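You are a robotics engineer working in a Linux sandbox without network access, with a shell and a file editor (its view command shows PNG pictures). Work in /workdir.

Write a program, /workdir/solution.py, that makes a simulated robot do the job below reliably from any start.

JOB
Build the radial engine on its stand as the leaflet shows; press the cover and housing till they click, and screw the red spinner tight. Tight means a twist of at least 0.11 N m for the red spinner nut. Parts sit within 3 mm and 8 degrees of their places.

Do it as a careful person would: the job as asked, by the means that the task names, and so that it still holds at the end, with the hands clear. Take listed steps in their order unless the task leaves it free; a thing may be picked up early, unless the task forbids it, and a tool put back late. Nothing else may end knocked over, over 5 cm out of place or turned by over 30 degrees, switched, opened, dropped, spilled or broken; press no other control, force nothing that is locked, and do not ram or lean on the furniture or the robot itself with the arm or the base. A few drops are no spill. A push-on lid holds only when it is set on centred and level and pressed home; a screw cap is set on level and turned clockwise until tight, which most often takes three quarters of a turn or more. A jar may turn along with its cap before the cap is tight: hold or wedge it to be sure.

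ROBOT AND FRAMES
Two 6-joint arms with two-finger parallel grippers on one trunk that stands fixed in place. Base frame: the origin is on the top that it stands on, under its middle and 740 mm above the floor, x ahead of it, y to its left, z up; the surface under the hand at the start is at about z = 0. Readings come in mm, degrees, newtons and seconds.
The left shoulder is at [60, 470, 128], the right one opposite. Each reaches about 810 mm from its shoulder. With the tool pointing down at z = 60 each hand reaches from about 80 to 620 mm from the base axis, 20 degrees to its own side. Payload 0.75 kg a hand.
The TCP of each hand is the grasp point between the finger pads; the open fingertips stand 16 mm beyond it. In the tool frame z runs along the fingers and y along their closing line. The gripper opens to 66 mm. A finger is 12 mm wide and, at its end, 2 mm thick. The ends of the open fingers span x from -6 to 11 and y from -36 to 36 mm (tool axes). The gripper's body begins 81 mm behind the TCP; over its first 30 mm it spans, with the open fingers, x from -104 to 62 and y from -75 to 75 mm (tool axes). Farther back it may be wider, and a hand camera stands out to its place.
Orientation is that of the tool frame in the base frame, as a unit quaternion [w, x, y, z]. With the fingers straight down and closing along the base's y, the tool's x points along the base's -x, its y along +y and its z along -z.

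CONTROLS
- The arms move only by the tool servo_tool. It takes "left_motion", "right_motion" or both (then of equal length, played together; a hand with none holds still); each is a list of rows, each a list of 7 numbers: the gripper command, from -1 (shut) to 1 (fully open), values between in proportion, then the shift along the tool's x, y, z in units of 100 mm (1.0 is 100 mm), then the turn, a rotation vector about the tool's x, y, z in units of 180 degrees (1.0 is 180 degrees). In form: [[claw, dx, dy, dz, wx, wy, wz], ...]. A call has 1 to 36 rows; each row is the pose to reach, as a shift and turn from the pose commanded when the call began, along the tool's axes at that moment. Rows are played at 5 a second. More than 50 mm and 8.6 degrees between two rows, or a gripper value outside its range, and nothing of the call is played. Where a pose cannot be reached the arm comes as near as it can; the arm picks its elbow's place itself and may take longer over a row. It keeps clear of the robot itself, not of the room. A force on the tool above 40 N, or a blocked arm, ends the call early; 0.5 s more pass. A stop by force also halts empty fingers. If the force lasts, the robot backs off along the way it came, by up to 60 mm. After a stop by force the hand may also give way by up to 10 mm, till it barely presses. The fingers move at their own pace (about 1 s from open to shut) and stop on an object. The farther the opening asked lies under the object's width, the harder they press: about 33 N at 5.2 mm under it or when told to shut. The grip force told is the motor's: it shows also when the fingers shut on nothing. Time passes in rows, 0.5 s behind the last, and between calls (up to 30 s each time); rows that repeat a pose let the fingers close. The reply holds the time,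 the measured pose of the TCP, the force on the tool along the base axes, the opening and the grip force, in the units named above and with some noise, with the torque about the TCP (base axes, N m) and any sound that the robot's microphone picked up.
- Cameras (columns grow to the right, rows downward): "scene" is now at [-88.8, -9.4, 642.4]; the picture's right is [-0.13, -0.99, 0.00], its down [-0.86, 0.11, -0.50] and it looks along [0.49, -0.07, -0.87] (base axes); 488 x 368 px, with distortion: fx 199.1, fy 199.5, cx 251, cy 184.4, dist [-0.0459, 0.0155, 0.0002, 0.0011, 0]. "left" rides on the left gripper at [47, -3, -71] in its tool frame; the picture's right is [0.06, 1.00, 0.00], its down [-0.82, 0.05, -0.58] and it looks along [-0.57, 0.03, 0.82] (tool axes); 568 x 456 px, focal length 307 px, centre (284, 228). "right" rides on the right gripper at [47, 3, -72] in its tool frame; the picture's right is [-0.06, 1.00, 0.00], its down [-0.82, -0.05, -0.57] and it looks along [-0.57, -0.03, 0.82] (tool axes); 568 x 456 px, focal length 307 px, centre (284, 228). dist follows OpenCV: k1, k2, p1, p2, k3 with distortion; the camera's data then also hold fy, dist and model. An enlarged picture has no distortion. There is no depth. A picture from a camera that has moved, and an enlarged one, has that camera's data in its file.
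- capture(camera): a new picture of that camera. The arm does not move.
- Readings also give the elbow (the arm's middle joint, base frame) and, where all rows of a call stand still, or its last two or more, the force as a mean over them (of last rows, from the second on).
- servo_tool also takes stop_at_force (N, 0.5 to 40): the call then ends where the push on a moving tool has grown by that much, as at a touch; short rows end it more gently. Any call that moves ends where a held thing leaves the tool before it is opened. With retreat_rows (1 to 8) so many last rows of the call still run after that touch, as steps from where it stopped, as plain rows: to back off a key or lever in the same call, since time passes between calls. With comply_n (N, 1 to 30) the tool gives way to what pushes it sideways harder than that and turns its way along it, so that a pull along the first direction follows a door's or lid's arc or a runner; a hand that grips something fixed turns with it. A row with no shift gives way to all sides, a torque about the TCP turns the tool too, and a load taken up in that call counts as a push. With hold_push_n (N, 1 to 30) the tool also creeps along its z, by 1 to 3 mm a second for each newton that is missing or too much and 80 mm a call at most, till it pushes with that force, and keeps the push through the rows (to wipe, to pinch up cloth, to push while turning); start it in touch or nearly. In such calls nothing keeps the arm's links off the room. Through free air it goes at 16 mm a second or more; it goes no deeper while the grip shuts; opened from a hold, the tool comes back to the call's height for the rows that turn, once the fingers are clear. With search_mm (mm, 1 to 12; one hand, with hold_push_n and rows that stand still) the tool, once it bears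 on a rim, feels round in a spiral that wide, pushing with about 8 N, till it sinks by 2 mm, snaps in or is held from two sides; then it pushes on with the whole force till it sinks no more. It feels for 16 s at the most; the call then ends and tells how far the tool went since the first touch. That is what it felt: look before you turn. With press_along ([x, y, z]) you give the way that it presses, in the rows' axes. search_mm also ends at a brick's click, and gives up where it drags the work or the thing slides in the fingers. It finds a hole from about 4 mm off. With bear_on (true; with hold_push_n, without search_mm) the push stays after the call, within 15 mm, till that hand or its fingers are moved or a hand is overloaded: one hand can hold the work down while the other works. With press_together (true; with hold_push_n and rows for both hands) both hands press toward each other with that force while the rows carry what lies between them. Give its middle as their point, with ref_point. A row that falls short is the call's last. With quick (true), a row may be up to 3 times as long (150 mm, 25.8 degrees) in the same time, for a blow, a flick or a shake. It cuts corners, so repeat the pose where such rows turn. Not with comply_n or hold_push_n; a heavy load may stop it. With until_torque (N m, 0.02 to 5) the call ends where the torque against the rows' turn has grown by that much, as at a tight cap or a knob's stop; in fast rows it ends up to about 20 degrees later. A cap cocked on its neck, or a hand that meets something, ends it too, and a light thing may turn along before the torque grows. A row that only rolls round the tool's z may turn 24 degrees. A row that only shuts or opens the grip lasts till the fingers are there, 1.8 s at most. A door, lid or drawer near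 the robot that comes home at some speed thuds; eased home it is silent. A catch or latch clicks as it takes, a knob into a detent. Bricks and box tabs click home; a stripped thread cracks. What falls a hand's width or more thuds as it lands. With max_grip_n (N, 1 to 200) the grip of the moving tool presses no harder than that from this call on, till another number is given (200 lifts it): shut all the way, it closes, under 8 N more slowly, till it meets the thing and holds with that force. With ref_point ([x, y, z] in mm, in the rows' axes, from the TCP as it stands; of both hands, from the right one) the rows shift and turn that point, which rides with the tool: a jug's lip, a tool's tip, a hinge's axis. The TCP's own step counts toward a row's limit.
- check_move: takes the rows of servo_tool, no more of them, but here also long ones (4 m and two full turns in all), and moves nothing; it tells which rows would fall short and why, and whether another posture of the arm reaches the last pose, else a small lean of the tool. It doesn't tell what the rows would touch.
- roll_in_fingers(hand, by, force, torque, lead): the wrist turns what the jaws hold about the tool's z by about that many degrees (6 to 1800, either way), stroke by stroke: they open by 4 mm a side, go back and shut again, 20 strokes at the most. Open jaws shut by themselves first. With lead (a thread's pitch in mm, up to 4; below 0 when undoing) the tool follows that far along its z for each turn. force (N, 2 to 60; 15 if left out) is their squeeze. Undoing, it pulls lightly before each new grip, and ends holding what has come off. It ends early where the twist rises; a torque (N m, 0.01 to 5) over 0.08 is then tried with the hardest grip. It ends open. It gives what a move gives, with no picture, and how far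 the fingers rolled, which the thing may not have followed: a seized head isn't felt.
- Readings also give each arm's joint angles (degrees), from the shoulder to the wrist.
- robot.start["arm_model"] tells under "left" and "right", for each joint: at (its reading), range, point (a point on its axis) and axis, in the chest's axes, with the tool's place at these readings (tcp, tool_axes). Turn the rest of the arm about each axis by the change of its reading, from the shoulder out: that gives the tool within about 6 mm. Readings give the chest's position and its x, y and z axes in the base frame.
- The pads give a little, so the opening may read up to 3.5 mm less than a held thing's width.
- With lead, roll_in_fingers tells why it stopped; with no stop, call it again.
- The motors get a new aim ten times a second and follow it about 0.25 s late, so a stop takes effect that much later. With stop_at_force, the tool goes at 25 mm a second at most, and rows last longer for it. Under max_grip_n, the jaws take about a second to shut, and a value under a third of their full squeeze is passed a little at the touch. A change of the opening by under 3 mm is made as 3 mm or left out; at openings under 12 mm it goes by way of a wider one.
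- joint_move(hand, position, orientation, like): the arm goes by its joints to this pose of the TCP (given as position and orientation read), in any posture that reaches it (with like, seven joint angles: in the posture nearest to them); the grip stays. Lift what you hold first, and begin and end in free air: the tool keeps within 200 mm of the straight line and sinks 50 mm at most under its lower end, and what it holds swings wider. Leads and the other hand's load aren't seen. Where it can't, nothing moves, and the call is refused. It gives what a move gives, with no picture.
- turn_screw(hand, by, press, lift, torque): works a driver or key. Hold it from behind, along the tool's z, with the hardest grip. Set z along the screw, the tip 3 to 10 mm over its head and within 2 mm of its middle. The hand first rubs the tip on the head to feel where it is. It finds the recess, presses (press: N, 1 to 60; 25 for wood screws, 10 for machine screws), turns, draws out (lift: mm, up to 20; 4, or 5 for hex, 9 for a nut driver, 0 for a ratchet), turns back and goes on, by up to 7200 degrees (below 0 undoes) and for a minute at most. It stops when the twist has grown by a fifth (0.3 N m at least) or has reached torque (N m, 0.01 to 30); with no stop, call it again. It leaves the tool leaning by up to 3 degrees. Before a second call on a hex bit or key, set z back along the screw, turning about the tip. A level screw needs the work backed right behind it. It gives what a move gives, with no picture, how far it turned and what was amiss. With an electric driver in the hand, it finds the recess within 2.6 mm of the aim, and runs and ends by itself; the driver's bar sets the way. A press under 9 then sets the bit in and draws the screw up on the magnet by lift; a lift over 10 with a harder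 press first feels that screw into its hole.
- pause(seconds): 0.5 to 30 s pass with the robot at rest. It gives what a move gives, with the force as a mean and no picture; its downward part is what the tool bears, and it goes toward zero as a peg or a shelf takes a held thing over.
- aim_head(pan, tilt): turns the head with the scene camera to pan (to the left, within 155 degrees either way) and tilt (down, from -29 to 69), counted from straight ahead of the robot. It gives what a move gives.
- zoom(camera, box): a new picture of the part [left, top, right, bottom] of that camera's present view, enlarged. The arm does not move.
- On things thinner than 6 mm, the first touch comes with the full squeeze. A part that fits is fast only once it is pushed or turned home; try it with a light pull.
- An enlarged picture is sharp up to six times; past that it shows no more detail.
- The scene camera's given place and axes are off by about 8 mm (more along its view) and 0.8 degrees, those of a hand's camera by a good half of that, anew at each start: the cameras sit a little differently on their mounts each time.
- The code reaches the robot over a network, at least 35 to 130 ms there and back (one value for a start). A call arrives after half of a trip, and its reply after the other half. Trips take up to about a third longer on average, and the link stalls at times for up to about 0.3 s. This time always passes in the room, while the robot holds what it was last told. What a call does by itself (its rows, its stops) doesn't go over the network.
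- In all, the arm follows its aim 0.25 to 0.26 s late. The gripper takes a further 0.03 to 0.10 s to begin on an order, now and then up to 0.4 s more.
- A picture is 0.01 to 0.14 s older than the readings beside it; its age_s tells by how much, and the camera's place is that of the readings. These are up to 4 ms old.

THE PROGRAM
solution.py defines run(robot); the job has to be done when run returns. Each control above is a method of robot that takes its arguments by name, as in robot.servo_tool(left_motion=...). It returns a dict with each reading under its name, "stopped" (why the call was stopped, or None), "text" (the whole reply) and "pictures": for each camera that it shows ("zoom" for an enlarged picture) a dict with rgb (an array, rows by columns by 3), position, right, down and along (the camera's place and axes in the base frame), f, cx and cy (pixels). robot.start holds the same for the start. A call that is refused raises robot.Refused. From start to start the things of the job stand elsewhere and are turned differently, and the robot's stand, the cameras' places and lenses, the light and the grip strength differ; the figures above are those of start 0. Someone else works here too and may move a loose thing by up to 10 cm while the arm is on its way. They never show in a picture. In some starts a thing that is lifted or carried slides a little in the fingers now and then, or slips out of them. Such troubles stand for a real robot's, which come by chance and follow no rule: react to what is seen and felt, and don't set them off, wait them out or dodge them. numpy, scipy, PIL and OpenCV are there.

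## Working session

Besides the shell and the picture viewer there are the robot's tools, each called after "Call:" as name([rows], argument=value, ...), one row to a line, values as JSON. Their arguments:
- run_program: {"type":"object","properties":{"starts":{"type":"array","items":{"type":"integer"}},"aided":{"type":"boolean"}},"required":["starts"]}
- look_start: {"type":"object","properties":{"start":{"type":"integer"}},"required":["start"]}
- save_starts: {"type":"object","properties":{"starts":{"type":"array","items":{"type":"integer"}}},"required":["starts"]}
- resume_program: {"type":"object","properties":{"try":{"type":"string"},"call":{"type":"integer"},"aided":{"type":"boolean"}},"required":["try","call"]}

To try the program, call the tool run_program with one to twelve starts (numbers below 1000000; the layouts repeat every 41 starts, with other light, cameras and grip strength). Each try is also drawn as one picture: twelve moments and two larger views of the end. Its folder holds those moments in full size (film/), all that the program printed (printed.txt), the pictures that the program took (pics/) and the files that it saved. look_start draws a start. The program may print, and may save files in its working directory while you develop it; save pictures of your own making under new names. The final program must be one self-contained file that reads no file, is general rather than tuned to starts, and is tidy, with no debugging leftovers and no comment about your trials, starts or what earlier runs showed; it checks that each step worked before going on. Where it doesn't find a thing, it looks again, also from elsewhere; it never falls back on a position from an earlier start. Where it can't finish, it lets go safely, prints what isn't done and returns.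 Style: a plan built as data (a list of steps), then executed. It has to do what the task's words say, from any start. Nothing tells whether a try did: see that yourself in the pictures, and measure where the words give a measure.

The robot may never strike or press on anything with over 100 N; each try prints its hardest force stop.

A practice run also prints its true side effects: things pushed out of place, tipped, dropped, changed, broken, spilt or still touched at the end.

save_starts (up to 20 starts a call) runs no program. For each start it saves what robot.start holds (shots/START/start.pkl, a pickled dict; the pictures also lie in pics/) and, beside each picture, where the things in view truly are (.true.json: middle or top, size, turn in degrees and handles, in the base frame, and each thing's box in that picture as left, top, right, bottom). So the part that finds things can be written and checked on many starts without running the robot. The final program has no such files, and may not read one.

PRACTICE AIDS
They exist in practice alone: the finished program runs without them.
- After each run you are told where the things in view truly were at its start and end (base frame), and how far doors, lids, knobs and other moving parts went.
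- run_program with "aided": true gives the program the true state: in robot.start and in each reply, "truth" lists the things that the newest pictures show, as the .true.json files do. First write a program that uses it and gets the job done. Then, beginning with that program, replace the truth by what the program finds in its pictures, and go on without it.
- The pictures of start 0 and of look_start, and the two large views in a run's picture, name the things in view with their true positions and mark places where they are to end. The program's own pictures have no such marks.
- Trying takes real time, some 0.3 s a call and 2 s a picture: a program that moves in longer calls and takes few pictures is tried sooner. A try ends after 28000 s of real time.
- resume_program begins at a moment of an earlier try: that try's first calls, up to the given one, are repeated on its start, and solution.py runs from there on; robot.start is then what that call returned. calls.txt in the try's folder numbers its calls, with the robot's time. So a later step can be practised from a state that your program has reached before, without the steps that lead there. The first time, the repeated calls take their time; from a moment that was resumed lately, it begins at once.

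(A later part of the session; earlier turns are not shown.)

```bash
cd /workdir && cat src/d_match.py src/e_arm.py
```

```text
# ---------------------------------------------------------------- fitting models to pictures

POOR, FAIR, GOOD = .4, .5, .64    # shares of an outline that the edges in a picture meet


def sample(image, uv):
    uv = (uv - .5).astype(np.float32)
    return cv2.remap(image, uv[..., 0], uv[..., 1], cv2.INTER_LINEAR, borderMode=cv2.BORDER_REPLICATE)


def hidden(points, tris):
    """Which points (camera frame) lie behind one of the triangles."""
    a, b, c = tris.transpose(1, 0, 2)
    n = np.cross(b - a, c - a)
    depth = (n * a).sum(1)
    a, b, c, n, depth = (x[depth < -1e-6].astype(np.float32) for x in (a, b, c, n, depth))
    walls = [np.cross(u, v).T for u, v in ((a, b), (b, c), (c, a))]
    near = (points - .25 * unit(points)).astype(np.float32)
    out = np.zeros(len(points), bool)
    for k in range(0, len(points), 64):
        p = near[k:k + 64]
        inside = np.maximum(np.maximum(p @ walls[0], p @ walls[1]), p @ walls[2]) <= 0
        out[k:k + 64] = (inside & (p @ n.T < depth)).any(1)
    return out


class Picture:
    """A picture with its lens and its edges. Poses in here are those of shapes in the camera's frame."""

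    def __init__(self, data):
        self.rgb, self.f = data['rgb'], float(data['f'])
        self.centre = np.array([data['cx'], data['cy']], float)
        self.size = np.array(self.rgb.shape[1::-1])
        self.camera = pose(squared_up([data['right'], data['down'], data['along']]), data['position'])
        self.smooth = cv2.GaussianBlur(self.rgb.astype(np.float32), (0, 0), .9)
        self.gx, self.gy = (cv2.Sobel(self.smooth, -1, *d, ksize=3) / 8 for d in ((1, 0), (0, 1)))
        self.power = (self.gx ** 2 + self.gy ** 2).sum(2)
        self.grain = 1.6 * np.sqrt(np.percentile(self.power[::3, ::3], 40))
        self.maps = {}

    def project(self, points):
        return points[..., :2] / points[..., 2:] * self.f + self.centre

    def shows(self, points, margin=3):
        uv = self.project(points)
        return (points[..., 2] > 15) & ((uv > margin) & (uv < self.size - margin)).all(-1)

    def outline(self, shape, T, cover=None, gap=5.):
        """Points on the edges that can be seen, and the edges' directions (both in the shape's frame)."""
        a, b, n1, n2 = shape.edges.transpose(1, 0, 2)
        view = inv(T)[:3, 3] - (a + b) / 2
        s1, s2 = (n1 * view).sum(1), (n2 * view).sum(1)
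        keep = (s1 * s2 < 0) | ((s1 > 0) & ((n1 * n2).sum(1) < .8))
        keep &= (apply(T, a)[:, 2] > 15) & (apply(T, b)[:, 2] > 15)
        a, b = a[keep], b[keep]
        length = np.linalg.norm(self.project(apply(T, a)) - self.project(apply(T, b)), axis=1)
        ends = np.r_[0, np.cumsum(length)]
        along = np.arange(gap / 2, ends[-1], gap)
        k = np.searchsorted(ends, along) - 1
        margin = np.clip(2 / length[k], 0, .5)
        points = a[k] + (b - a)[k] * np.clip((along - ends[k]) / length[k], margin, 1 - margin)[:, None]
        seen = self.shows(apply(T, points))
        tris = apply(T, shape.tris)
        seen[seen] = ~hidden(apply(T, points[seen]), tris if cover is None else np.concatenate([tris, cover.tris]))
        return points[seen], unit(b - a)[k[seen]]

    def normals(self, T, points, directions):
        uv = self.project(apply(T, points))
        t = unit(self.project(apply(T, points + .1 * directions)) - uv)
        return uv, np.c_[-t[:, 1], t[:, 0]]

    def crossings(self, uv, n, reach):
        """Along each normal: where edges that run the same way cross it, and how clear they are (0 to 1)."""
        steps = np.arange(-reach - 1, reach + 1.1)
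        t = np.c_[n[:, 1], -n[:, 0]][:, None]
        at = uv[:, None] + n[:, None] * steps[:, None]
        gx, gy, colour = (sum(sample(g, at + t * k) for k in (-1.5, 0, 1.5)) / 3
                          for g in (self.gx, self.gy, self.smooth))
        across = np.linalg.norm(gx * n[:, None, :1] + gy * n[:, None, 1:], axis=2)
        along = np.linalg.norm(gx * t[..., :1] + gy * t[..., 1:], axis=2)
        l, m, r = across[:, :-2], across[:, 1:-1], across[:, 2:]
        peak = (m > l) & (m >= r) & (along[:, 1:-1] < .6 * m)
        where = steps[1:-1] + np.where(peak, .5 * (l - r) / np.minimum(l - 2 * m + r, -1e-6), 0)
        return where, peak * m ** 2 / (m ** 2 + (self.grain + .015 * colour[:, 1:-1].mean(2)) ** 2)

    def nearness(self, blur):
        """For eight directions, how much more of such an edge lies near each pixel than round about."""
        if blur not in self.maps:
            clear = self.power / (self.power + (1.5 * self.grain + .03 * self.smooth.mean(2)) ** 2)
            c = (self.gx ** 2 - self.gy ** 2).sum(2) / (self.power + 1e-6)
            s = 2 * (self.gx * self.gy).sum(2) / (self.power + 1e-6)
            maps = []
            for a in np.arange(8) * np.pi / 4:
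                m = np.clip(2 * clear * (c * np.cos(a) + s * np.sin(a) - .5), 0, 1).astype(np.float32)
                m = cv2.GaussianBlur(cv2.dilate(m, np.ones((blur, blur))), (0, 0), .5 * blur)
                maps.append(m - .5 * cv2.blur(m, (6 * blur + 9,) * 2))
            self.maps[blur] = np.array(maps)
        return self.maps[blur]

    def directions(self, T, points, directions):
        uv, n = self.normals(T, points, directions)
        return uv.astype(int), np.round(np.arctan2(n[:, 1], n[:, 0]) * 8 / np.pi).astype(int) % 8

    def slide(self, shape, T, radius, cover=None, blur=3, gap=4.):
        """Slides the outline over the picture by up to radius pixels; gives the best score and its pose."""
        points, directions = self.outline(shape, T, cover, gap)
        if len(points) < 12:
            return -1., T
        uv, ways = self.directions(T, points, directions)
        r = int(radius)
        low, high = uv.min(0) - r, uv.max(0) + r + 1
        inner = self.nearness(blur)[:, max(low[1], 0):high[1], max(low[0], 0):high[0]]
        maps = np.pad(inner, [(0, 0)] + [(max(-low[k], 0), max(high[k] - self.size[k], 0)) for k in (1, 0)])
        score = sum(maps[k, v:v + 2 * r + 1, u:u + 2 * r + 1] for k, (u, v) in zip(ways, uv - uv.min(0)))
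        dv, du = np.array(np.unravel_index(score.argmax(), score.shape)) - r
        mid = apply(T, points.mean(0))
        moved = mid + np.array([du, dv, 0]) * mid[2] / self.f
        return float(score.max()) / len(points), twist(np.r_[0, 0, 0, np.degrees(np.cross(unit(mid), unit(moved)))]) @ T

    def sweep(self, shape, T, angles, radius, cover=None, blur=3):
        """Slides the outline in each of these headings; gives the best score and its pose."""
        return max((self.slide(shape, T @ turn('z', a), radius, cover, blur) for a in angles), key=first)

    def search(self, shape, T, spread, cover=None, blurs=(9, 9, 5, 5, 3, 3), count=1200, seed=0):
        """Tries a cloud of poses round T and draws it in on those that match best; gives the score and pose."""
        rng = np.random.default_rng(seed)
        spread = np.array(spread, float)
        cloud = rng.normal(size=(count, 6)) * spread
        best, top = np.zeros(6), -1.
        for k, blur in enumerate(blurs):
            if k % 2 == 0:
                points, directions = self.outline(shape, T @ twist(best), cover)
                if len(points) < 12:
                    return -1., T
                some = rng.permutation(len(points))[:260]
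                points, ways = points[some], self.directions(T @ twist(best), points[some], directions[some])[1]
            R = T[:3, :3] @ Rotation.from_rotvec(cloud[:, 3:], degrees=True).as_matrix()
            uv = self.project(points @ R.transpose(0, 2, 1) + apply(T, cloud[:, None, :3]))
            u, v = np.clip(uv, 0, self.size - 1).astype(int).transpose(2, 0, 1)
            score = self.nearness(blur)[ways, v, u].mean(1) - .004 * ((cloud / spread) ** 2).sum(1)
            elite = cloud[np.argsort(-score)[:count // 30]]
            best, top = elite[0], score.max()
            a, b, c = elite[rng.integers(len(elite), size=(3, count))]
            cloud = a + (b - c) * rng.uniform(.1, .7, (count, 1)) + .02 * spread * rng.normal(size=(count, 6))
            cloud[:len(elite)] = elite
        return float(top), T @ twist(best)


def refine(pictures, shape, T, spread, cover=None, prior=None, reaches=(5, 3, 2)):
    """Draws the outline onto the pictures' edges; gives the share of it that is met, and the pose."""
    prior = T if prior is None else prior
    weight = np.diag(1 / np.square(np.array(spread, float)))
    met = []
    for reach in reaches:
        found = []
        for picture in pictures:
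            points, directions = picture.outline(shape, T, cover)
            if len(points) > 3:
                r = max(2, int(reach * np.sqrt(picture.f / pictures[0].f)))
                uv, n = picture.normals(T, points, directions)
                found.append((picture, points, uv, n, r, *picture.crossings(uv, n, r)))
        if not found:
            return 0., T
        for step in range(5):
            H, g, met = weight.copy(), -weight @ untwist(inv(prior) @ T), []
            for picture, points, uv, n, r, where, clear in found:
                at = apply(T, points)
                miss = where - ((picture.project(at) - uv) * n).sum(1)[:, None]
                sigma = max(.7, .6 * r * .7 ** step)
                w = clear * np.exp(-.5 * (miss / sigma) ** 2)
                w /= (w.sum(1, keepdims=True) + .3) * (1 + sigma) ** 2
                d = np.c_[n, -(n * at[:, :2]).sum(1) / at[:, 2]] * picture.f / at[:, 2:] @ T[:3, :3]
                J = np.c_[d, np.radians(np.cross(points, d))]
                H += J.T @ (J * w.sum(1)[:, None])
                g += J.T @ (w * miss).sum(1)
                met.append((clear * (np.abs(miss) < 1.3)).max(1))
            T = T @ twist(np.linalg.solve(H, g))
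    return float(np.concatenate(met).mean()), T


def match(pictures, shape, T, spread, give, cover=None, tries=6):
    """Searches round T, ever more widely, until the outline is well met; gives the best share and its pose."""
    found = [refine(pictures, shape, T, give, cover)]
    for k in range(tries):
        start = T @ twist(np.random.default_rng(k).normal(size=6) * spread * (k > 1))
        rough = pictures[-(k % 2)].search(shape, start, np.multiply(spread, 1 + k // 2 / 2), cover, seed=k)[1]
        found.append(refine(pictures, shape, rough, give, cover))
        if max(fit[0] for fit in found) > GOOD:
            break
    return max(found, key=first)


# ---------------------------------------------------------------- the arms

TIPS = shift(3.5, 0, 16)
DOWN = turn('x', 180)
JOINTS = [0, 1, 3, 4, 5, 6]
SAG = np.array([0, -.7, -.2, 0, 0, 0])
SHOULDER = np.eye(6)[1]
RUN_UP = np.array([.9, -2.4, -1.4, .9, 1.3, 1])


def reading(reply, side):
    w, x, y, z = reply[side + '_orientation']
    return pose(Rotation.from_quat([x, y, z, w]).as_matrix(), reply[side + '_position'])


def enlarge(robot, camera, whole, point, radius):
    """An enlarged picture round a point that is given in the camera's frame."""
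    half = whole.size / whole.size[1] * np.clip(radius * whole.f / point[2], whole.size[1] / 12, whole.size[1] / 2.2)
    centre = np.clip(whole.project(point), half + .1, whole.size - half - .1)
    return Picture(robot.zoom(camera=camera, box=np.r_[centre - half, centre + half].tolist())['pictures']['zoom'])


class Arm:
    """One arm. Its poses are those of the fingertips; q holds the joint angles as the motors read them."""

    def __init__(self, robot, side):
        self.robot, self.side, self.sign = robot, side, 1 if side == 'left' else -1
        model, chest = robot.start['arm_model'][side], np.array(robot.start['chest position'])
        self.zero = np.array(model['at'])[JOINTS]
        self.low, self.high = np.array(model['range'])[JOINTS].T
        self.points = np.array(model['point'])[JOINTS] + chest
        self.axes = unit(np.array(model['axis'])[JOINTS])
        self.hinges = np.zeros((6, 4, 4))
        self.hinges[:, :3, :3] = np.cross(np.eye(3), self.axes[:, None])
        self.hinges[:, :3, 3] = np.cross(self.points, self.axes)
        self.tool = pose(squared_up(model['tool_axes']), model['tcp'] + chest)
        self.bias, self.base, self.sightings = np.zeros(6), np.zeros(3), []
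        self.spin = np.sign(self.axes[5] @ self.tool[:3, 2])
        self.heard, self.load = Counter(), None
        self.read(robot.start)
        self.mount = inv(reading(robot.start, side) @ TIPS) @ Picture(robot.start['pictures'][side]).camera
        self.rough_mount = self.mount
        self.opening, self.trim = 66., SAG.copy()
        self.aim = self.forward(self.q + SAG)

    def forward(self, q, jacobian=False):
        angles = np.radians(q - self.zero)[..., None, None]
        turns = np.eye(4) + np.sin(angles) * self.hinges + (1 - np.cos(angles)) * (self.hinges @ self.hinges)
        links = [np.eye(4)]
        for k in range(6):
            links.append(links[-1] @ turns[..., k, :, :])
        T = links[-1] @ self.tool
        if not jacobian:
            return T
        links = np.stack(links[1:], -3)[..., :3, :]
        axes = (links[..., :3] @ self.axes[..., None])[..., 0]
        points = (links[..., :3] @ self.points[..., None])[..., 0] + links[..., 3]
        return T, np.concatenate([np.cross(axes, T[..., None, :3, 3] - points), axes], -1)

    def inverse(self, T, q, low=-np.inf, high=np.inf, lever=200):
        """Joint angles near q for poses of the tool, and by how much they miss them; turns count on a lever."""
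        for _ in range(20):
            now, J = self.forward(q, True)
            J[..., 3:] *= lever
            turning = np.cross(now[..., :3, :3], T[..., :3, :3], axis=-2).sum(-1) / 2
            miss = np.concatenate([(T - now)[..., :3, 3], lever * turning], -1)
            for _ in range(2):
                step = np.degrees(np.linalg.solve(J @ J.swapaxes(-1, -2) + 20 * np.eye(6), J @ miss[..., None]))[..., 0]
                J = J * ~((q <= low) & (step < 0) | (q >= high) & (step > 0))[..., None]
            last, q = q, np.clip(q + step * 25 / np.maximum(np.abs(step).max(-1, keepdims=True), 25), low, high)
            if np.abs(q - last).max() < .002:
                break
        return q, np.linalg.norm(miss, axis=-1)

    def tips(self, q=None):
        return shift(*self.base) @ self.forward((self.q if q is None else q) + self.bias) @ TIPS

    def camera(self):
        return self.tips() @ self.mount

    def joints_for(self, T, near=None):
        """The usual postures for poses (or those near a given one), and how far the tool has to lean to get there."""
        T = shift(*-self.base) @ T @ inv(TIPS)
        if near is None:
            x, y = np.moveaxis(T[..., :2, 3] - 200 * T[..., :2, 2] - self.points[0, :2], -1, 0)
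            near = np.zeros(x.shape + (6,)) + [0, 10, 80, 0, 90, 0]
            near[..., 0] = np.degrees(np.arctan2(y, x)) * self.axes[0, 2]
            near[..., 5] = heading(inv(self.forward(near)) @ T) * self.spin
            near = near - self.bias
        low = np.maximum(self.low + 3, [-180, -180, 20, -180, 12, -180])
        limits = low + self.bias, self.high - 3 + self.bias
        q = self.inverse(T, near + self.bias, *limits)[0]
        q, miss = self.inverse(T, q, *limits, lever=30)
        return q - self.bias, 2 * miss

    def strain(self, T):
        """How awkward poses are for this arm: about 0 for easy ones, 50 or more for those out of reach."""
        q, miss = self.joints_for(T)
        room = np.minimum(q - self.low, self.high - q).min(-1)
        lacks = [(50 - q[..., 2]) / 12, (40 - q[..., 4]) / 12, (np.abs(q[..., 3]) - 25) / 25, (16 - room) / 4]
        return (np.maximum(lacks, 0) ** 2).sum(0) + (miss / 1.2) ** 2

    def viewpoint(self, point, distance, way=0, slant=0):
        """A pose from which the camera sees a point, slanted as far as the arm needs to reach it."""
        x, y = point[:2] - self.points[0, :2]
        sight = apply(self.mount, unit(np.array([0, -.25, 1])) * distance)
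        poses = np.array([shift(*point) @ turn('z', np.degrees(np.arctan2(y, x))) @ turn('y', -slant - more)
                          @ turn('z', 180 + way) @ DOWN @ shift(*-sight) for more in range(0, 40, 4)])
        return poses[np.argmin(self.strain(poses) + .3 * np.arange(len(poses)))]

    def read(self, reply):
        self.q = self.inverse(reading(reply, self.side), np.array(reply[self.side + '_joint angles'])[JOINTS])[0]
        self.width = reply[self.side + '_grip_width']
        self.torque = reply[self.side + '_moment'][2]
        self.reply = reply
        self.heard.update(re.findall(r'\w+', ' '.join(re.findall('heard:(.*)', reply.get('text') or ''))))

    def send(self, aims, **options):
        """Plays commanded poses of the tool; tells whether all of them were played."""
        for k in range(0, len(aims), 36):
            rows = np.array([np.r_[self.opening / 33 - 1, untwist(inv(self.aim) @ aim) / np.repeat([100, 180], 3)]
                             for aim in aims[k:k + 36]])
            self.read(self.robot.servo_tool(**{self.side + '_motion': rows.tolist()}, **options))
            self.aim = aims[k:k + 36][-1]
            if self.reply['stopped'] or 'out of reach' in self.reply['text']:
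                self.aim = self.forward(self.q)
                return False
        return True

    def wish(self):
        """The posture that the arm was last told to take."""
        return self.inverse(self.aim, self.q)[0] - self.trim

    def follow(self, postures, pace=36.):
        """Goes through postures at an even pace."""
        path = np.array([self.wish(), *postures]) + self.trim
        path = np.concatenate([np.linspace(a, b, 8, endpoint=False) for a, b in pairs(path)] + [path[-1:]])
        steps = np.array([untwist(inv(a) @ b) for a, b in pairs(self.forward(path))])
        rows = np.maximum(np.linalg.norm(steps[:, :3], axis=1) / pace, np.linalg.norm(steps[:, 3:], axis=1) / 7.5)
        rows = np.r_[0, np.cumsum(rows + 1e-6)]
        at = np.linspace(0, rows[-1], int(rows[-1]) + 2)[1:]
        return self.send(self.forward(np.transpose([np.interp(at, rows, joint) for joint in path.T])))

    def glide(self, q):
        """A smooth move to a posture nearby; gives what is still missing."""
        self.aim = self.forward(q + self.trim)
        x, y, z, w = Rotation.from_matrix(self.aim[:3, :3]).as_quat()
        self.read(self.robot.joint_move(hand=self.side, position=self.aim[:3, 3].tolist(), orientation=[w, x, y, z],
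                                        like=np.insert(q, 2, 0).tolist()))
        return q - self.q

    def step(self, T):
        return self.glide(self.joints_for(T, self.q)[0])

    def stroke(self, q):
        """Comes down on a posture so that every joint runs through its friction, always the same way."""
        self.glide(q + RUN_UP)
        return self.glide(q)

    def swung(self, q, z):
        """The posture in which the shoulder alone has brought the fingertips to a height."""
        for _ in range(2):
            here, below = self.tips(np.array([q, q + SHOULDER]))[:, 2, 3]
            q = q + SHOULDER * (z - here) / (below - here)
        return q

    def sink(self, depth):
        """Goes on down by the shoulder alone, so that the other joints stay put in their friction."""
        self.glide(self.swung(self.wish(), self.tips(self.wish())[2, 3] - depth))

    def rise(self, height):
        """Goes up by the shoulder alone, by at least about this height."""
        self.glide(self.swung(self.wish(), self.tips()[2, 3] + height) - 2 * SHOULDER)

    def relax(self):
        self.glide(self.q)

    def roll(self, angle, pace, **options):
        """Turns the wrist clockwise, as seen from above; tells whether it got all the way."""
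        angles = np.linspace(0, angle, int(abs(angle) / pace) + 2)[1:]
        return self.send([self.aim @ turn('z', a) for a in angles], **options)

    def room_to_roll(self, way=1):
        return way * (160 - way * self.spin * self.q[5])

    def push(self, force):
        self.send([self.aim] * 9, hold_push_n=force, press_along=(-self.tips()[2, :3]).tolist())

    def grip(self, opening, **options):
        self.opening = min(opening, 66)
        return self.send([self.aim] * 3, **options)

    def look(self, *spots):
        """A whole picture, and an enlarged one for each spot (a point and a radius round it)."""
        pictures = [Picture(self.robot.capture(camera=self.side)['pictures'][self.side])]
        for point, radius in spots:
            pictures.append(enlarge(self.robot, self.side, pictures[0], apply(inv(self.camera()), point), radius))
        return pictures

    def own_fingers(self):
        return fingers(self.width).at(inv(self.mount))

    def holding(self, kind=None):
        return abs(self.width + 1.5 - (kind or self.load.kind).width) < 3.5

    def carried(self):
        """The pose of the part in the fingers."""
        return self.tips() @ self.load.pose

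    def calibrate(self, seen, stand):
        """Takes one more sighting of the stand and works out by how much the readings are off."""
        self.sightings.append((self.q, seen))

        def misfit(x):
            self.bias, self.base, self.mount = x[:6], x[6:9], twist(x[9:]) @ self.rough_mount
            misses = [untwist(inv(stand) @ self.tips(q) @ self.mount @ T) for q, T in self.sightings]
            return np.r_[(misses / np.repeat([.4, .12], 3)).ravel(),
                         x / [2, 1.5, 1.5, 3, 3, 3, 10, 10, 3, .3, .2, .4, .4, .4, .4]]
        start = np.r_[self.bias, self.base, untwist(self.mount @ inv(self.rough_mount))]
        misfit(start + least_squares(lambda change: misfit(start + change), np.zeros(15), loss='soft_l1').x)
```

```bash
cd /workdir && cat src/a_poses.py src/b_shapes.py src/c_models.py src/f_parts.py src/g_survey.py
```

```text
"""Builds the radial engine.

Lengths are in mm and angles in degrees; a pose is a 4 x 4 matrix. Parts are found with the scene camera,
and then located closely by fitting wire models to the edges in the hand cameras' pictures. Each arm first
calibrates itself on its fingertips and on the stand, and homes in on a place by repeating the same stroke.
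"""
import re
from collections import Counter
from dataclasses import dataclass
from itertools import cycle, islice

import cv2
import numpy as np
from scipy.optimize import least_squares, linear_sum_assignment
from scipy.spatial import cKDTree
from scipy.spatial.transform import Rotation


class Trouble(Exception):
    """A step did not work out."""


# ---------------------------------------------------------------- poses

def unit(v):
    return v / np.maximum(np.linalg.norm(v, axis=-1, keepdims=True), 1e-9)


def pose(R=None, p=(0, 0, 0)):
    T = np.eye(4)
    if R is not None:
        T[:3, :3] = R
    T[:3, 3] = p
    return T


def shift(*p):
    return pose(p=p)


def up(height):
    return shift(0, 0, height)


def twist(x):
    """The pose of three shifts and a rotation vector."""
    return pose(cv2.Rodrigues(np.radians(np.array(x[3:], float)))[0], x[:3])


def untwist(T):
    return np.r_[T[:3, 3], Rotation.from_matrix(T[:3, :3]).as_rotvec(degrees=True)]


def turn(axis, angle):
    return twist(np.eye(6)[3 + 'xyz'.index(axis)] * angle)


def inv(T):
    return np.linalg.inv(T)


def apply(T, points):
    return np.asarray(points, float) @ T[:3, :3].T + T[:3, 3]


def squared_up(axes):
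    u, _, vt = np.linalg.svd(np.array(axes, float).T)
    return u @ vt


def heading(T):
    return np.degrees(np.arctan2(T[..., 1, 0] - T[..., 0, 1], T[..., 0, 0] + T[..., 1, 1]))


def lean(T):
    return np.degrees(np.arccos(np.clip(T[..., 2, 2], -1, 1)))


def levelled(T, z):
    return shift(*T[:2, 3], z) @ turn('z', heading(T))


def apart(A, B):
    return np.linalg.norm(A[:3, 3] - B[:3, 3])


def first(items):
    return items[0]


def pairs(items):
    return zip(items[:-1], items[1:])


# ---------------------------------------------------------------- wire models

class Shape:
    """Triangles that hide things, and edges (two ends and the normals of the two faces that meet there)."""

    def __init__(self, tris, edges):
        self.tris, self.edges = tris, edges

    def __add__(self, other):
        return Shape(np.concatenate([self.tris, other.tris]), np.concatenate([self.edges, other.edges]))

    def __radd__(self, _):
        return self

    def at(self, T):
        edges = self.edges @ T[:3, :3].T
        edges[:, :2] += T[:3, 3]
        return Shape(apply(T, self.tris), edges)

    def around(self, n):
        return sum(self.at(turn('z', 360 / n * k)) for k in range(n))

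    def blind(self):
        return Shape(self.tris, self.edges[:0])

    def points(self):
        corners = np.concatenate([self.tris.reshape(-1, 3), self.tris.mean(1)])
        return corners[np.unique(np.round(corners / 4), axis=0, return_index=True)[1]]


NOTHING = Shape(np.zeros((0, 3, 3)), np.zeros((0, 4, 3)))


def loft(rings, caps=True):
    a = np.array(rings, float)
    b = np.roll(a, -1, 1)
    sides = unit(np.cross(b[1:] - a[:-1], a[1:] - b[:-1]))
    tris = [np.stack([a[:-1], b[:-1], b[1:]], 2), np.stack([a[:-1], b[1:], a[1:]], 2)]
    ends = [sides[0], sides[-1]]
    for k, sign in ((0, -1), (-1, 1)) if caps else ():
        mid = np.broadcast_to(a[k].mean(0), a[k].shape)
        ends[k] = np.broadcast_to(sign * unit(np.cross(a[k] - mid, b[k] - mid).sum(0)), mid.shape)
        tris.append(np.stack([a[k], b[k], mid][::sign], 1))
    faces = np.concatenate([ends[0][None], sides, ends[1][None]])
    edges = [np.stack([a, b, faces[:-1], faces[1:]], 2), np.stack([a[:-1], a[1:], np.roll(sides, 1, 1), sides], 2)]
    return Shape(np.concatenate([t.reshape(-1, 3, 3) for t in tris]),
                 np.concatenate([e.reshape(-1, 4, 3) for e in edges]))


def prism(corners, z0, z1):
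    return loft([[(x, y, z) for x, y in corners] for z in (z0, z1)])


def lathe(profile, n=32, caps=True):
    a = np.arange(n) * 2 * np.pi / n
    return loft([np.c_[r * np.cos(a), r * np.sin(a), np.full(n, z)] for r, z in profile], caps)


def rectangle(x0, x1, y0, y1, z):
    return [(x0, y0, z), (x1, y0, z), (x1, y1, z), (x0, y1, z)]


def box(x0, x1, y0, y1, z0, z1):
    return loft([rectangle(x0, x1, y0, y1, z) for z in (z0, z1)])


def chamfered(x0, x1, y0, y1, z0, z1, c):
    def ring(z, inset, cut):
        l, r, f, b = x0 + inset, x1 - inset, y0 + inset, y1 - inset
        return [(l + cut, f, z), (r - cut, f, z), (r, f + cut, z), (r, b - cut, z),
                (r - cut, b, z), (l + cut, b, z), (l, b - cut, z), (l, f + cut, z)]
    return loft([ring(z0, c, .05), ring(z0 + c, 0, c), ring(z1 - c, 0, c), ring(z1, c, .05)])


def rod(a, b, r):
    d = np.subtract(b, a)
    R = Rotation.align_vectors([d], [[0, 0, 1]])[0].as_matrix()
    return lathe([(r, 0), (r, np.linalg.norm(d))], 12).at(pose(R, a))


def repeated(corners, n):
    """The corners of one sector, repeated all round."""
    flat = np.c_[corners, np.zeros(len(corners))]
    return np.concatenate([apply(turn('z', 360 / n * k), flat)[:, :2] for k in range(n)])


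def cog(n, root, tip, wide, narrow, z0, z1):
    return prism(repeated([(root, -wide), (tip, -narrow), (tip, narrow), (root, wide)], n), z0, z1)


def boss_model():
    return loft([rectangle(-h, h, -h, h, z) for h, z in ((9.94, 66.6), (9.94, 72.2), (8.54, 74))])


def stand_model():
    slot = [(33.77, 11.2), (38.27, 11.2), (38.27, 7.95), (44.65, 7.95)]
    sector = [(x, -y) for x, y in slot[::-1]] + slot + [(41.2, 19.84)]
    case = prism(repeated(sector, 7), 45, 66.6) + lathe([(45.6, 40.9), (45.6, 45)], 48)
    ring = lathe([(82.9 + 3.3 * np.cos(a), 38.2 + 3.3 * np.sin(a)) for a in np.arange(13) * np.pi / 6], 56, False)
    spokes = (box(77, 89, -7.9, 7.9, 36, 44) + rod((20, 0, 23), (77, 0, 36.4), 2.33)).around(7)
    return case + boss_model() + ring + spokes + lathe([(65, 5), (65, 13.9)], 48)


def cylinder_model(finned=True):
    """Its flange is toward -x, its head toward +x."""
    barrel = lathe([(r, x) for r in [7.5 if finned else 10.9] for x in (-15.7, 13.9)], 16).blind()
    if finned:
        barrel += sum(lathe([(10.9, x), (10.9, x + 1.43)], 24) for x in -15.67 + 2.9 * np.arange(10))
    ends = box(-28, -24, -11, 11, 0, 21.6) + box(-24, -15.7, -7.54, 7.54, 2, 19.1)
    ends += chamfered(13.9, 28, -11, 11, 0, 22.1, 1.63)
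    valves = sum(chamfered(15.9, 27, 6 * s - 3.43, 6 * s + 3.43, 21.1, 25.1, 1)
                 + rod((-14.2, 3.1 * s, 21.3), (15.9, 6 * s, 23.3), .9) for s in (1, -1))
    return barrel.at(up(11.07) @ turn('y', 90)) + ends + valves


def cover_model():
    """Its pins stand on its x and y axes, square with the socket underneath."""
    dish = lathe([(45, 0), (45, 7.2), (40.96, 10.8), (35.45, 10.8), (35.45, 15.56), (32.93, 15.56), (32.93, 10.8)], 48)
    sun = cog(16, 9.62, 11.17, 1.28, .55, 10.8, 24.65).at(turn('z', 7.3))
    return dish + sun + lathe([(2.53, 10.8), (2.53, 18.7), (1.43, 20.8)], 14).at(shift(21.5, 0, 0)).around(4)


def gear_model():
    return cog(14, 8, 9.45, 1.22, .62, 0, 12.6) + lathe([(2.8, 12.6), (2.8, 12.62)], 20)


def housing_model():
    return lathe([(39.3, 0), (39.3, 15.4), (32, 22.5), (25, 26.4), (19, 28.6), (12.94, 29.65), (12.94, 41.5),
                  (3.94, 41.5), (3.94, 60.85), (2.95, 62.4)], 48)


def propeller_model():
    def section(x, chord):
        a, outward = np.arange(12) * np.pi / 6, (x - 12) / 102
        flat = np.c_[np.zeros(12), chord * np.cos(a), (2.7 - 1.4 * outward) * np.sin(a)]
        return apply(shift(x, 0, 6.9) @ turn('x', 36 - 26 * outward), flat)
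    chords = {12: 6, 25: 8.4, 40: 10.3, 55: 11.9, 70: 11.2, 85: 10.4, 100: 8, 108: 6, 113.5: 2.4}
    blade = loft([section(x, chord) for x, chord in chords.items()])
    return lathe([(12.95, 0), (12.95, 14)]) + lathe([(4.42, 14), (4.42, 14.02)], 20) + blade.around(2)


def spinner_model():
    return lathe([(14, 0), (14, 11.74)]) + lathe([(14, 11.74), (13.06, 16.54), (11, 21.34), (8.34, 26.14), (3.02, 30.94)])


def fingers(width):
    """Both fingers, in the frame of the fingertips; only the edges near the tips are true to shape."""
    def finger(length):
        return loft([rectangle(-5 - .357 * d, 5 + .196 * d, -.14 + .103 * d, 1.48 + .453 * d, -d) for d in (length, 0)])
    root = finger(80) + box(-40, 16, 9, 80, -80, -48)
    one = (Shape(root.tris, finger(38).edges[finger(38).edges[:, :2, 2].max(1) > -1])).at(shift(0, width / 2, 0))
    mirror = np.array([1, -1, 1])
    return one + Shape(one.tris[:, ::-1] * mirror, one.edges * mirror)


# ---------------------------------------------------------------- the parts and the ways to hold them

BOARD = 5.
STAND = stand_model()
COPPER = (-.8, .47, .43)
BACKDROP = np.array([(170 + .65 * z, y, z) for z in range(20, 280, 20) for y in range(-270, 280, 20)])
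LEAFLET = box(190, 360, -230, 300, 0, 1).blind()


@dataclass(eq=False)
class Kind:
    name: str
    tint: tuple     # its brightness, redness and yellowness against the board's (logarithms)
    shape: Shape
    plain: Shape    # the same without its fine detail
    seats: list     # its places, in the stand's frame
    ways: int       # in how many headings it fits a place
    depth: float    # how far it slides down into its place
    slack: float    # how far off its place it still finds its way in
    hold: tuple     # where the fingertips go
    width: float
    headings: range
    tilts: tuple = (-26, -18, -10, 0, 10, 18, 26)
    key: tuple = (0, 0, 0)    # the point of it that has to find the way in
    proud: float = 0    # how far it stands proud until it is pressed home
    mate: Shape = None    # the piece of the engine to aim by, in the stand's frame

    def __post_init__(self):
        self.points = self.shape.points()
        self.height, self.radius = self.points[:, 2].max(), np.hypot(*self.points[:, :2].T).max()
        self.middle = np.array([0, 0, self.height / 2])
        self.rock = np.degrees(2 / np.abs(self.points[:, 1::-1]).max(0))
        self.turns = np.array([turn('z', 360 / self.ways * k) for k in range(self.ways)])
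        self.grasps = np.array([turn('z', way) @ shift(*self.hold) @ turn('y', tilt) @ DOWN
                                for way in self.headings for tilt in self.tilts])


def circle(n, radius, z):
    return [turn('z', 360 / n * k) @ shift(radius, 0, z) for k in range(n)]


CYLINDER = Kind('cylinder', tint=(-1.4, -.02, -.09), shape=cylinder_model(), plain=cylinder_model(finned=False),
                seats=circle(7, 62.3, 45), ways=1, depth=21.6, slack=.35, key=(-26, 0, 0), mate=STAND,
                hold=(3, 0, 5), width=21.8, headings=range(0, 360, 180))
COVER = Kind('cover', tint=(-.72, -.05, -.1), shape=cover_model(), plain=cover_model(),
             seats=[up(67.4)], ways=4, depth=6.6, slack=.7, proud=1.2,
             hold=(0, 0, 14.5), width=22.3, headings=range(45, 360, 90))
GEAR = Kind('gear', tint=(-.8, .25, 1.05), shape=gear_model(), plain=lathe([(9.2, 0), (9.2, 12.6)], 16),
            seats=circle(4, 21.65, 79), ways=24, depth=9.2, slack=.7, mate=COVER.shape.at(COVER.seats[0]),
            hold=(0, 0, 5.5), width=18.9, headings=range(0, 360, 15))
HOUSING = Kind('housing', tint=(-.85, -.3, -.35), shape=housing_model(), plain=housing_model(),
               seats=[up(79.2)], ways=12, depth=3.8, slack=.45, proud=1.2, mate=GEAR.mate,
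               hold=(0, 0, 33), width=25.9, headings=range(0, 360, 30))
PROPELLER = Kind('propeller', tint=(-.65, .35, .35), shape=propeller_model(), plain=propeller_model(),
                 seats=[up(120.7) @ turn('z', 90)], ways=2, depth=21, slack=.7,
                 hold=(0, 0, 4), width=26, headings=range(0, 360, 180))
SPINNER = Kind('spinner', tint=(-1.3, .97, .07), shape=spinner_model(), plain=spinner_model(),
               seats=[up(134.7)], ways=12, depth=7, slack=.5,
               hold=(TIPS[0, 3], 0, 3), width=28, headings=range(0, 360, 30), tilts=(0,))
KINDS = [CYLINDER, COVER, GEAR, HOUSING, PROPELLER, SPINNER]


@dataclass(eq=False)
class Part:
    kind: Kind
    pose: np.ndarray

    def points(self):
        return apply(self.pose, self.kind.points)

    def seen_from(self, camera):
        return self.kind.shape.at(inv(camera) @ self.pose)

    def middle(self):
        return apply(self.pose, self.kind.middle)

    def grasps(self):
        return self.pose @ turn('z', -heading(self.pose) * (self.kind.ways > 4)) @ self.kind.grasps


def clearance(T, points, width, opening):
    """For poses of the fingertips: about how far the nearest of the points keeps from the gripper."""
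    T = np.asarray(T, np.float32)
    offset = points - T[..., :3, 3].reshape(-1, 3).mean(0)
    near = (np.hypot(*offset[:, :2].T) < np.where(offset[:, 2] > 15, 200, 65)) & (offset[:, 2] > -14)
    points = np.r_[points[near], [[0, 0, -999]]].astype(np.float32)
    x, y, z = np.moveaxis((points - T[..., None, :3, 3]) @ T[..., :3, :3], -1, 0)
    y = np.abs(y)
    solids = [(x - 5 + .2 * z, .36 * z - 5 - x, y - opening / 2 - 1.5 + .46 * z, width / 2 - y, z),
              (x - 20, -28 - x, y - opening / 2 - 45, width / 2 - y, z + 42),
              (x - 68, -x, y - 30, z + 70),
              (x - 60, -108 - x, y - 76, z + 95)]
    return np.min([np.max(sides, 0).min(-1) for sides in solids], 0)


def shortfall(room, wanted):
    return (np.clip(wanted - room, 0, 14) / 1.5) ** 2


def off_the_board(T, opening):
    """Draws poses of the fingertips back until both fingers keep above the board."""
    lowest = T[..., 2, 3] - 5 * np.abs(T[..., 2, 0]) - (opening / 2 + 1.5) * np.abs(T[..., 2, 1])
    T = T.copy()
    T[..., :3, 3] += T[..., :3, 2] * (np.maximum(BOARD + 1.5 - lowest, 0) / T[..., 2, 2])[..., None]
    return T


# ---------------------------------------------------------------- finding things with the scene camera

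def panorama(robot, tilt):
    """The bench in one sharp picture, pieced together from enlarged ones."""
    robot.aim_head(pan=0, tilt=tilt)
    whole = robot.capture(camera='scene')['pictures']['scene']
    f, cx, cy, canvas = 880, 830, 290, np.zeros((700, 1660, 3), np.uint8)
    size, half = np.array(whole['rgb'].shape[1::-1]), whole['f'] * np.array([.29, .22])
    for u, v in [(u, v) for u in (-.72, .72, -.24, .24) for v in (-.145, .27)]:
        centre = np.clip([whole['cx'] + whole['f'] * u, whole['cy'] + whole['f'] * v], half + .1, size - half - .1)
        tile = robot.zoom(camera='scene', box=np.r_[centre - half, centre + half].tolist())['pictures']['zoom']
        k = f / tile['f']
        move = np.array([[k, 0, cx - .5 - k * (tile['cx'] - .5)], [0, k, cy - .5 - k * (tile['cy'] - .5)]])
        cv2.warpAffine(tile['rgb'], move, canvas.shape[1::-1], canvas, cv2.INTER_LINEAR, cv2.BORDER_TRANSPARENT)
    return Picture({**whole, 'rgb': canvas, 'f': f, 'cx': cx, 'cy': cy})


GRID = 2.    # mm a pixel in the views from above
SPOTS = np.stack(np.meshgrid(np.arange(30, 650, GRID), np.arange(-560, 580, GRID), indexing='ij'), -1)


def silhouette(tris, size):
    image = np.zeros(size[::-1], np.uint8)
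    for corners in np.clip(tris * 4 - 2, -2e4, 2e4).astype(np.int32):
        cv2.fillConvexPoly(image, corners, 1, shift=2)
    return image


def grown(image, pixels):
    return cv2.dilate(image, cv2.getStructuringElement(cv2.MORPH_ELLIPSE, (2 * pixels + 1,) * 2))


def likeness(picture, tint, z, cover):
    """The bench at a height, as if seen from above: how like a tint it is, where nothing known covers it."""
    points = apply(inv(picture.camera), np.dstack([SPOTS, np.full(SPOTS.shape[:2], z)]))
    uv, colours = picture.project(points), picture.smooth[::4, ::4].reshape(-1, 3)
    colours = colours[colours.max(1) <= max(250, np.median(colours.max(1)))]
    white = np.median(colours[colours.min(1) >= np.percentile(colours.min(1), 85)], 0)
    r, g, b = np.moveaxis(np.log((sample(picture.smooth, uv) + 8) / (white + 8)), -1, 0)
    off = (np.dstack([g, r - g, g - b]) - tint) / ([.25, .06, .09] + .2 * np.abs(tint))
    covered = grown(silhouette(picture.project(cover.tris[(cover.tris[..., 2] > 5).all(1)]), picture.size), 2)
    return (np.exp(-.5 * (off ** 2).sum(2)) * picture.shows(points) * (1 - sample(covered, uv))).astype(np.float32)


def patches(like, shape, headings):
    """Where the shape's footprint stands out most in a map of likeness: the contrast and the pose, best first."""
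    n, maps = int(np.abs(shape.tris[..., :2]).max() / GRID) + 12, []
    for angle in headings:
        foot = silhouette(apply(turn('z', angle), shape.tris)[..., 1::-1] / GRID + n + .5, (2 * n + 1,) * 2)
        rim = grown(foot, 8) - grown(foot, 4)
        maps.append(cv2.filter2D(like, -1, foot / foot.sum() - rim / rim.sum(), borderType=cv2.BORDER_REPLICATE))
    best = np.max(maps, 0)
    for i, j in sorted(np.argwhere((best == grown(best, 8)) & (best > .15)).tolist(), key=lambda ij: -best[tuple(ij)]):
        yield best[i, j], shift(*SPOTS[i, j], BOARD) @ turn('z', headings[np.argmax([m[i, j] for m in maps])])


def find_stand(picture):
    """The pose of the stand in the camera's frame, found by its copper ring."""
    ring = lathe([(79, 0), (87, 0)], caps=False)
    for _, T in islice(patches(likeness(picture, COPPER, 40, NOTHING), ring, [0]), 3):
        rough = picture.sweep(STAND, inv(picture.camera) @ levelled(T, 0), range(-26, 26, 3), 12)[1]
        share, seen = match([picture], STAND, rough, (2, 2, 5, 1, 1, 2), (20, 20, 20, 2, 2, 9))
        if share > FAIR:
            return max(seen @ circle(7, 0, 0), key=lambda T: picture.slide(boss_model(), T, 1, blur=1, gap=1)[0])
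    raise Trouble('the stand is not in sight')


def find_parts(picture, kind, cover):
    """The loose parts of a kind that a picture shows by their tint and their outline, the surest first."""
    world, candidates, found = inv(picture.camera), [], []
    like = likeness(picture, kind.tint, BOARD + min(kind.height, 30) / 2, cover)
    angles = {1: (-10, 0, 10, 170, 180, 190), 2: range(-8, 9, 2), 4: range(0, 90, 8)}.get(kind.ways, [0])
    for contrast, T in islice(patches(like, kind.shape, range(0, 180, 10) if kind.ways < 4 else [0]), 24):
        score, seen = picture.sweep(kind.plain, world @ T, angles, 8 * picture.f / (world @ T)[2, 3], cover)
        seen = picture.camera @ seen
        ray = seen[:3, 3] - picture.camera[:3, 3]
        if score > .28 and contrast * score > .115:
            candidates.append((-contrast * score, levelled(shift(*ray * (BOARD - seen[2, 3]) / ray[2]) @ seen, BOARD)))
    for _, T in sorted(candidates, key=first):
        if all(np.linalg.norm(part.points() - T[:3, 3], axis=1).min() > 8 for part in found):
            found.append(Part(kind, T))
    return found
```

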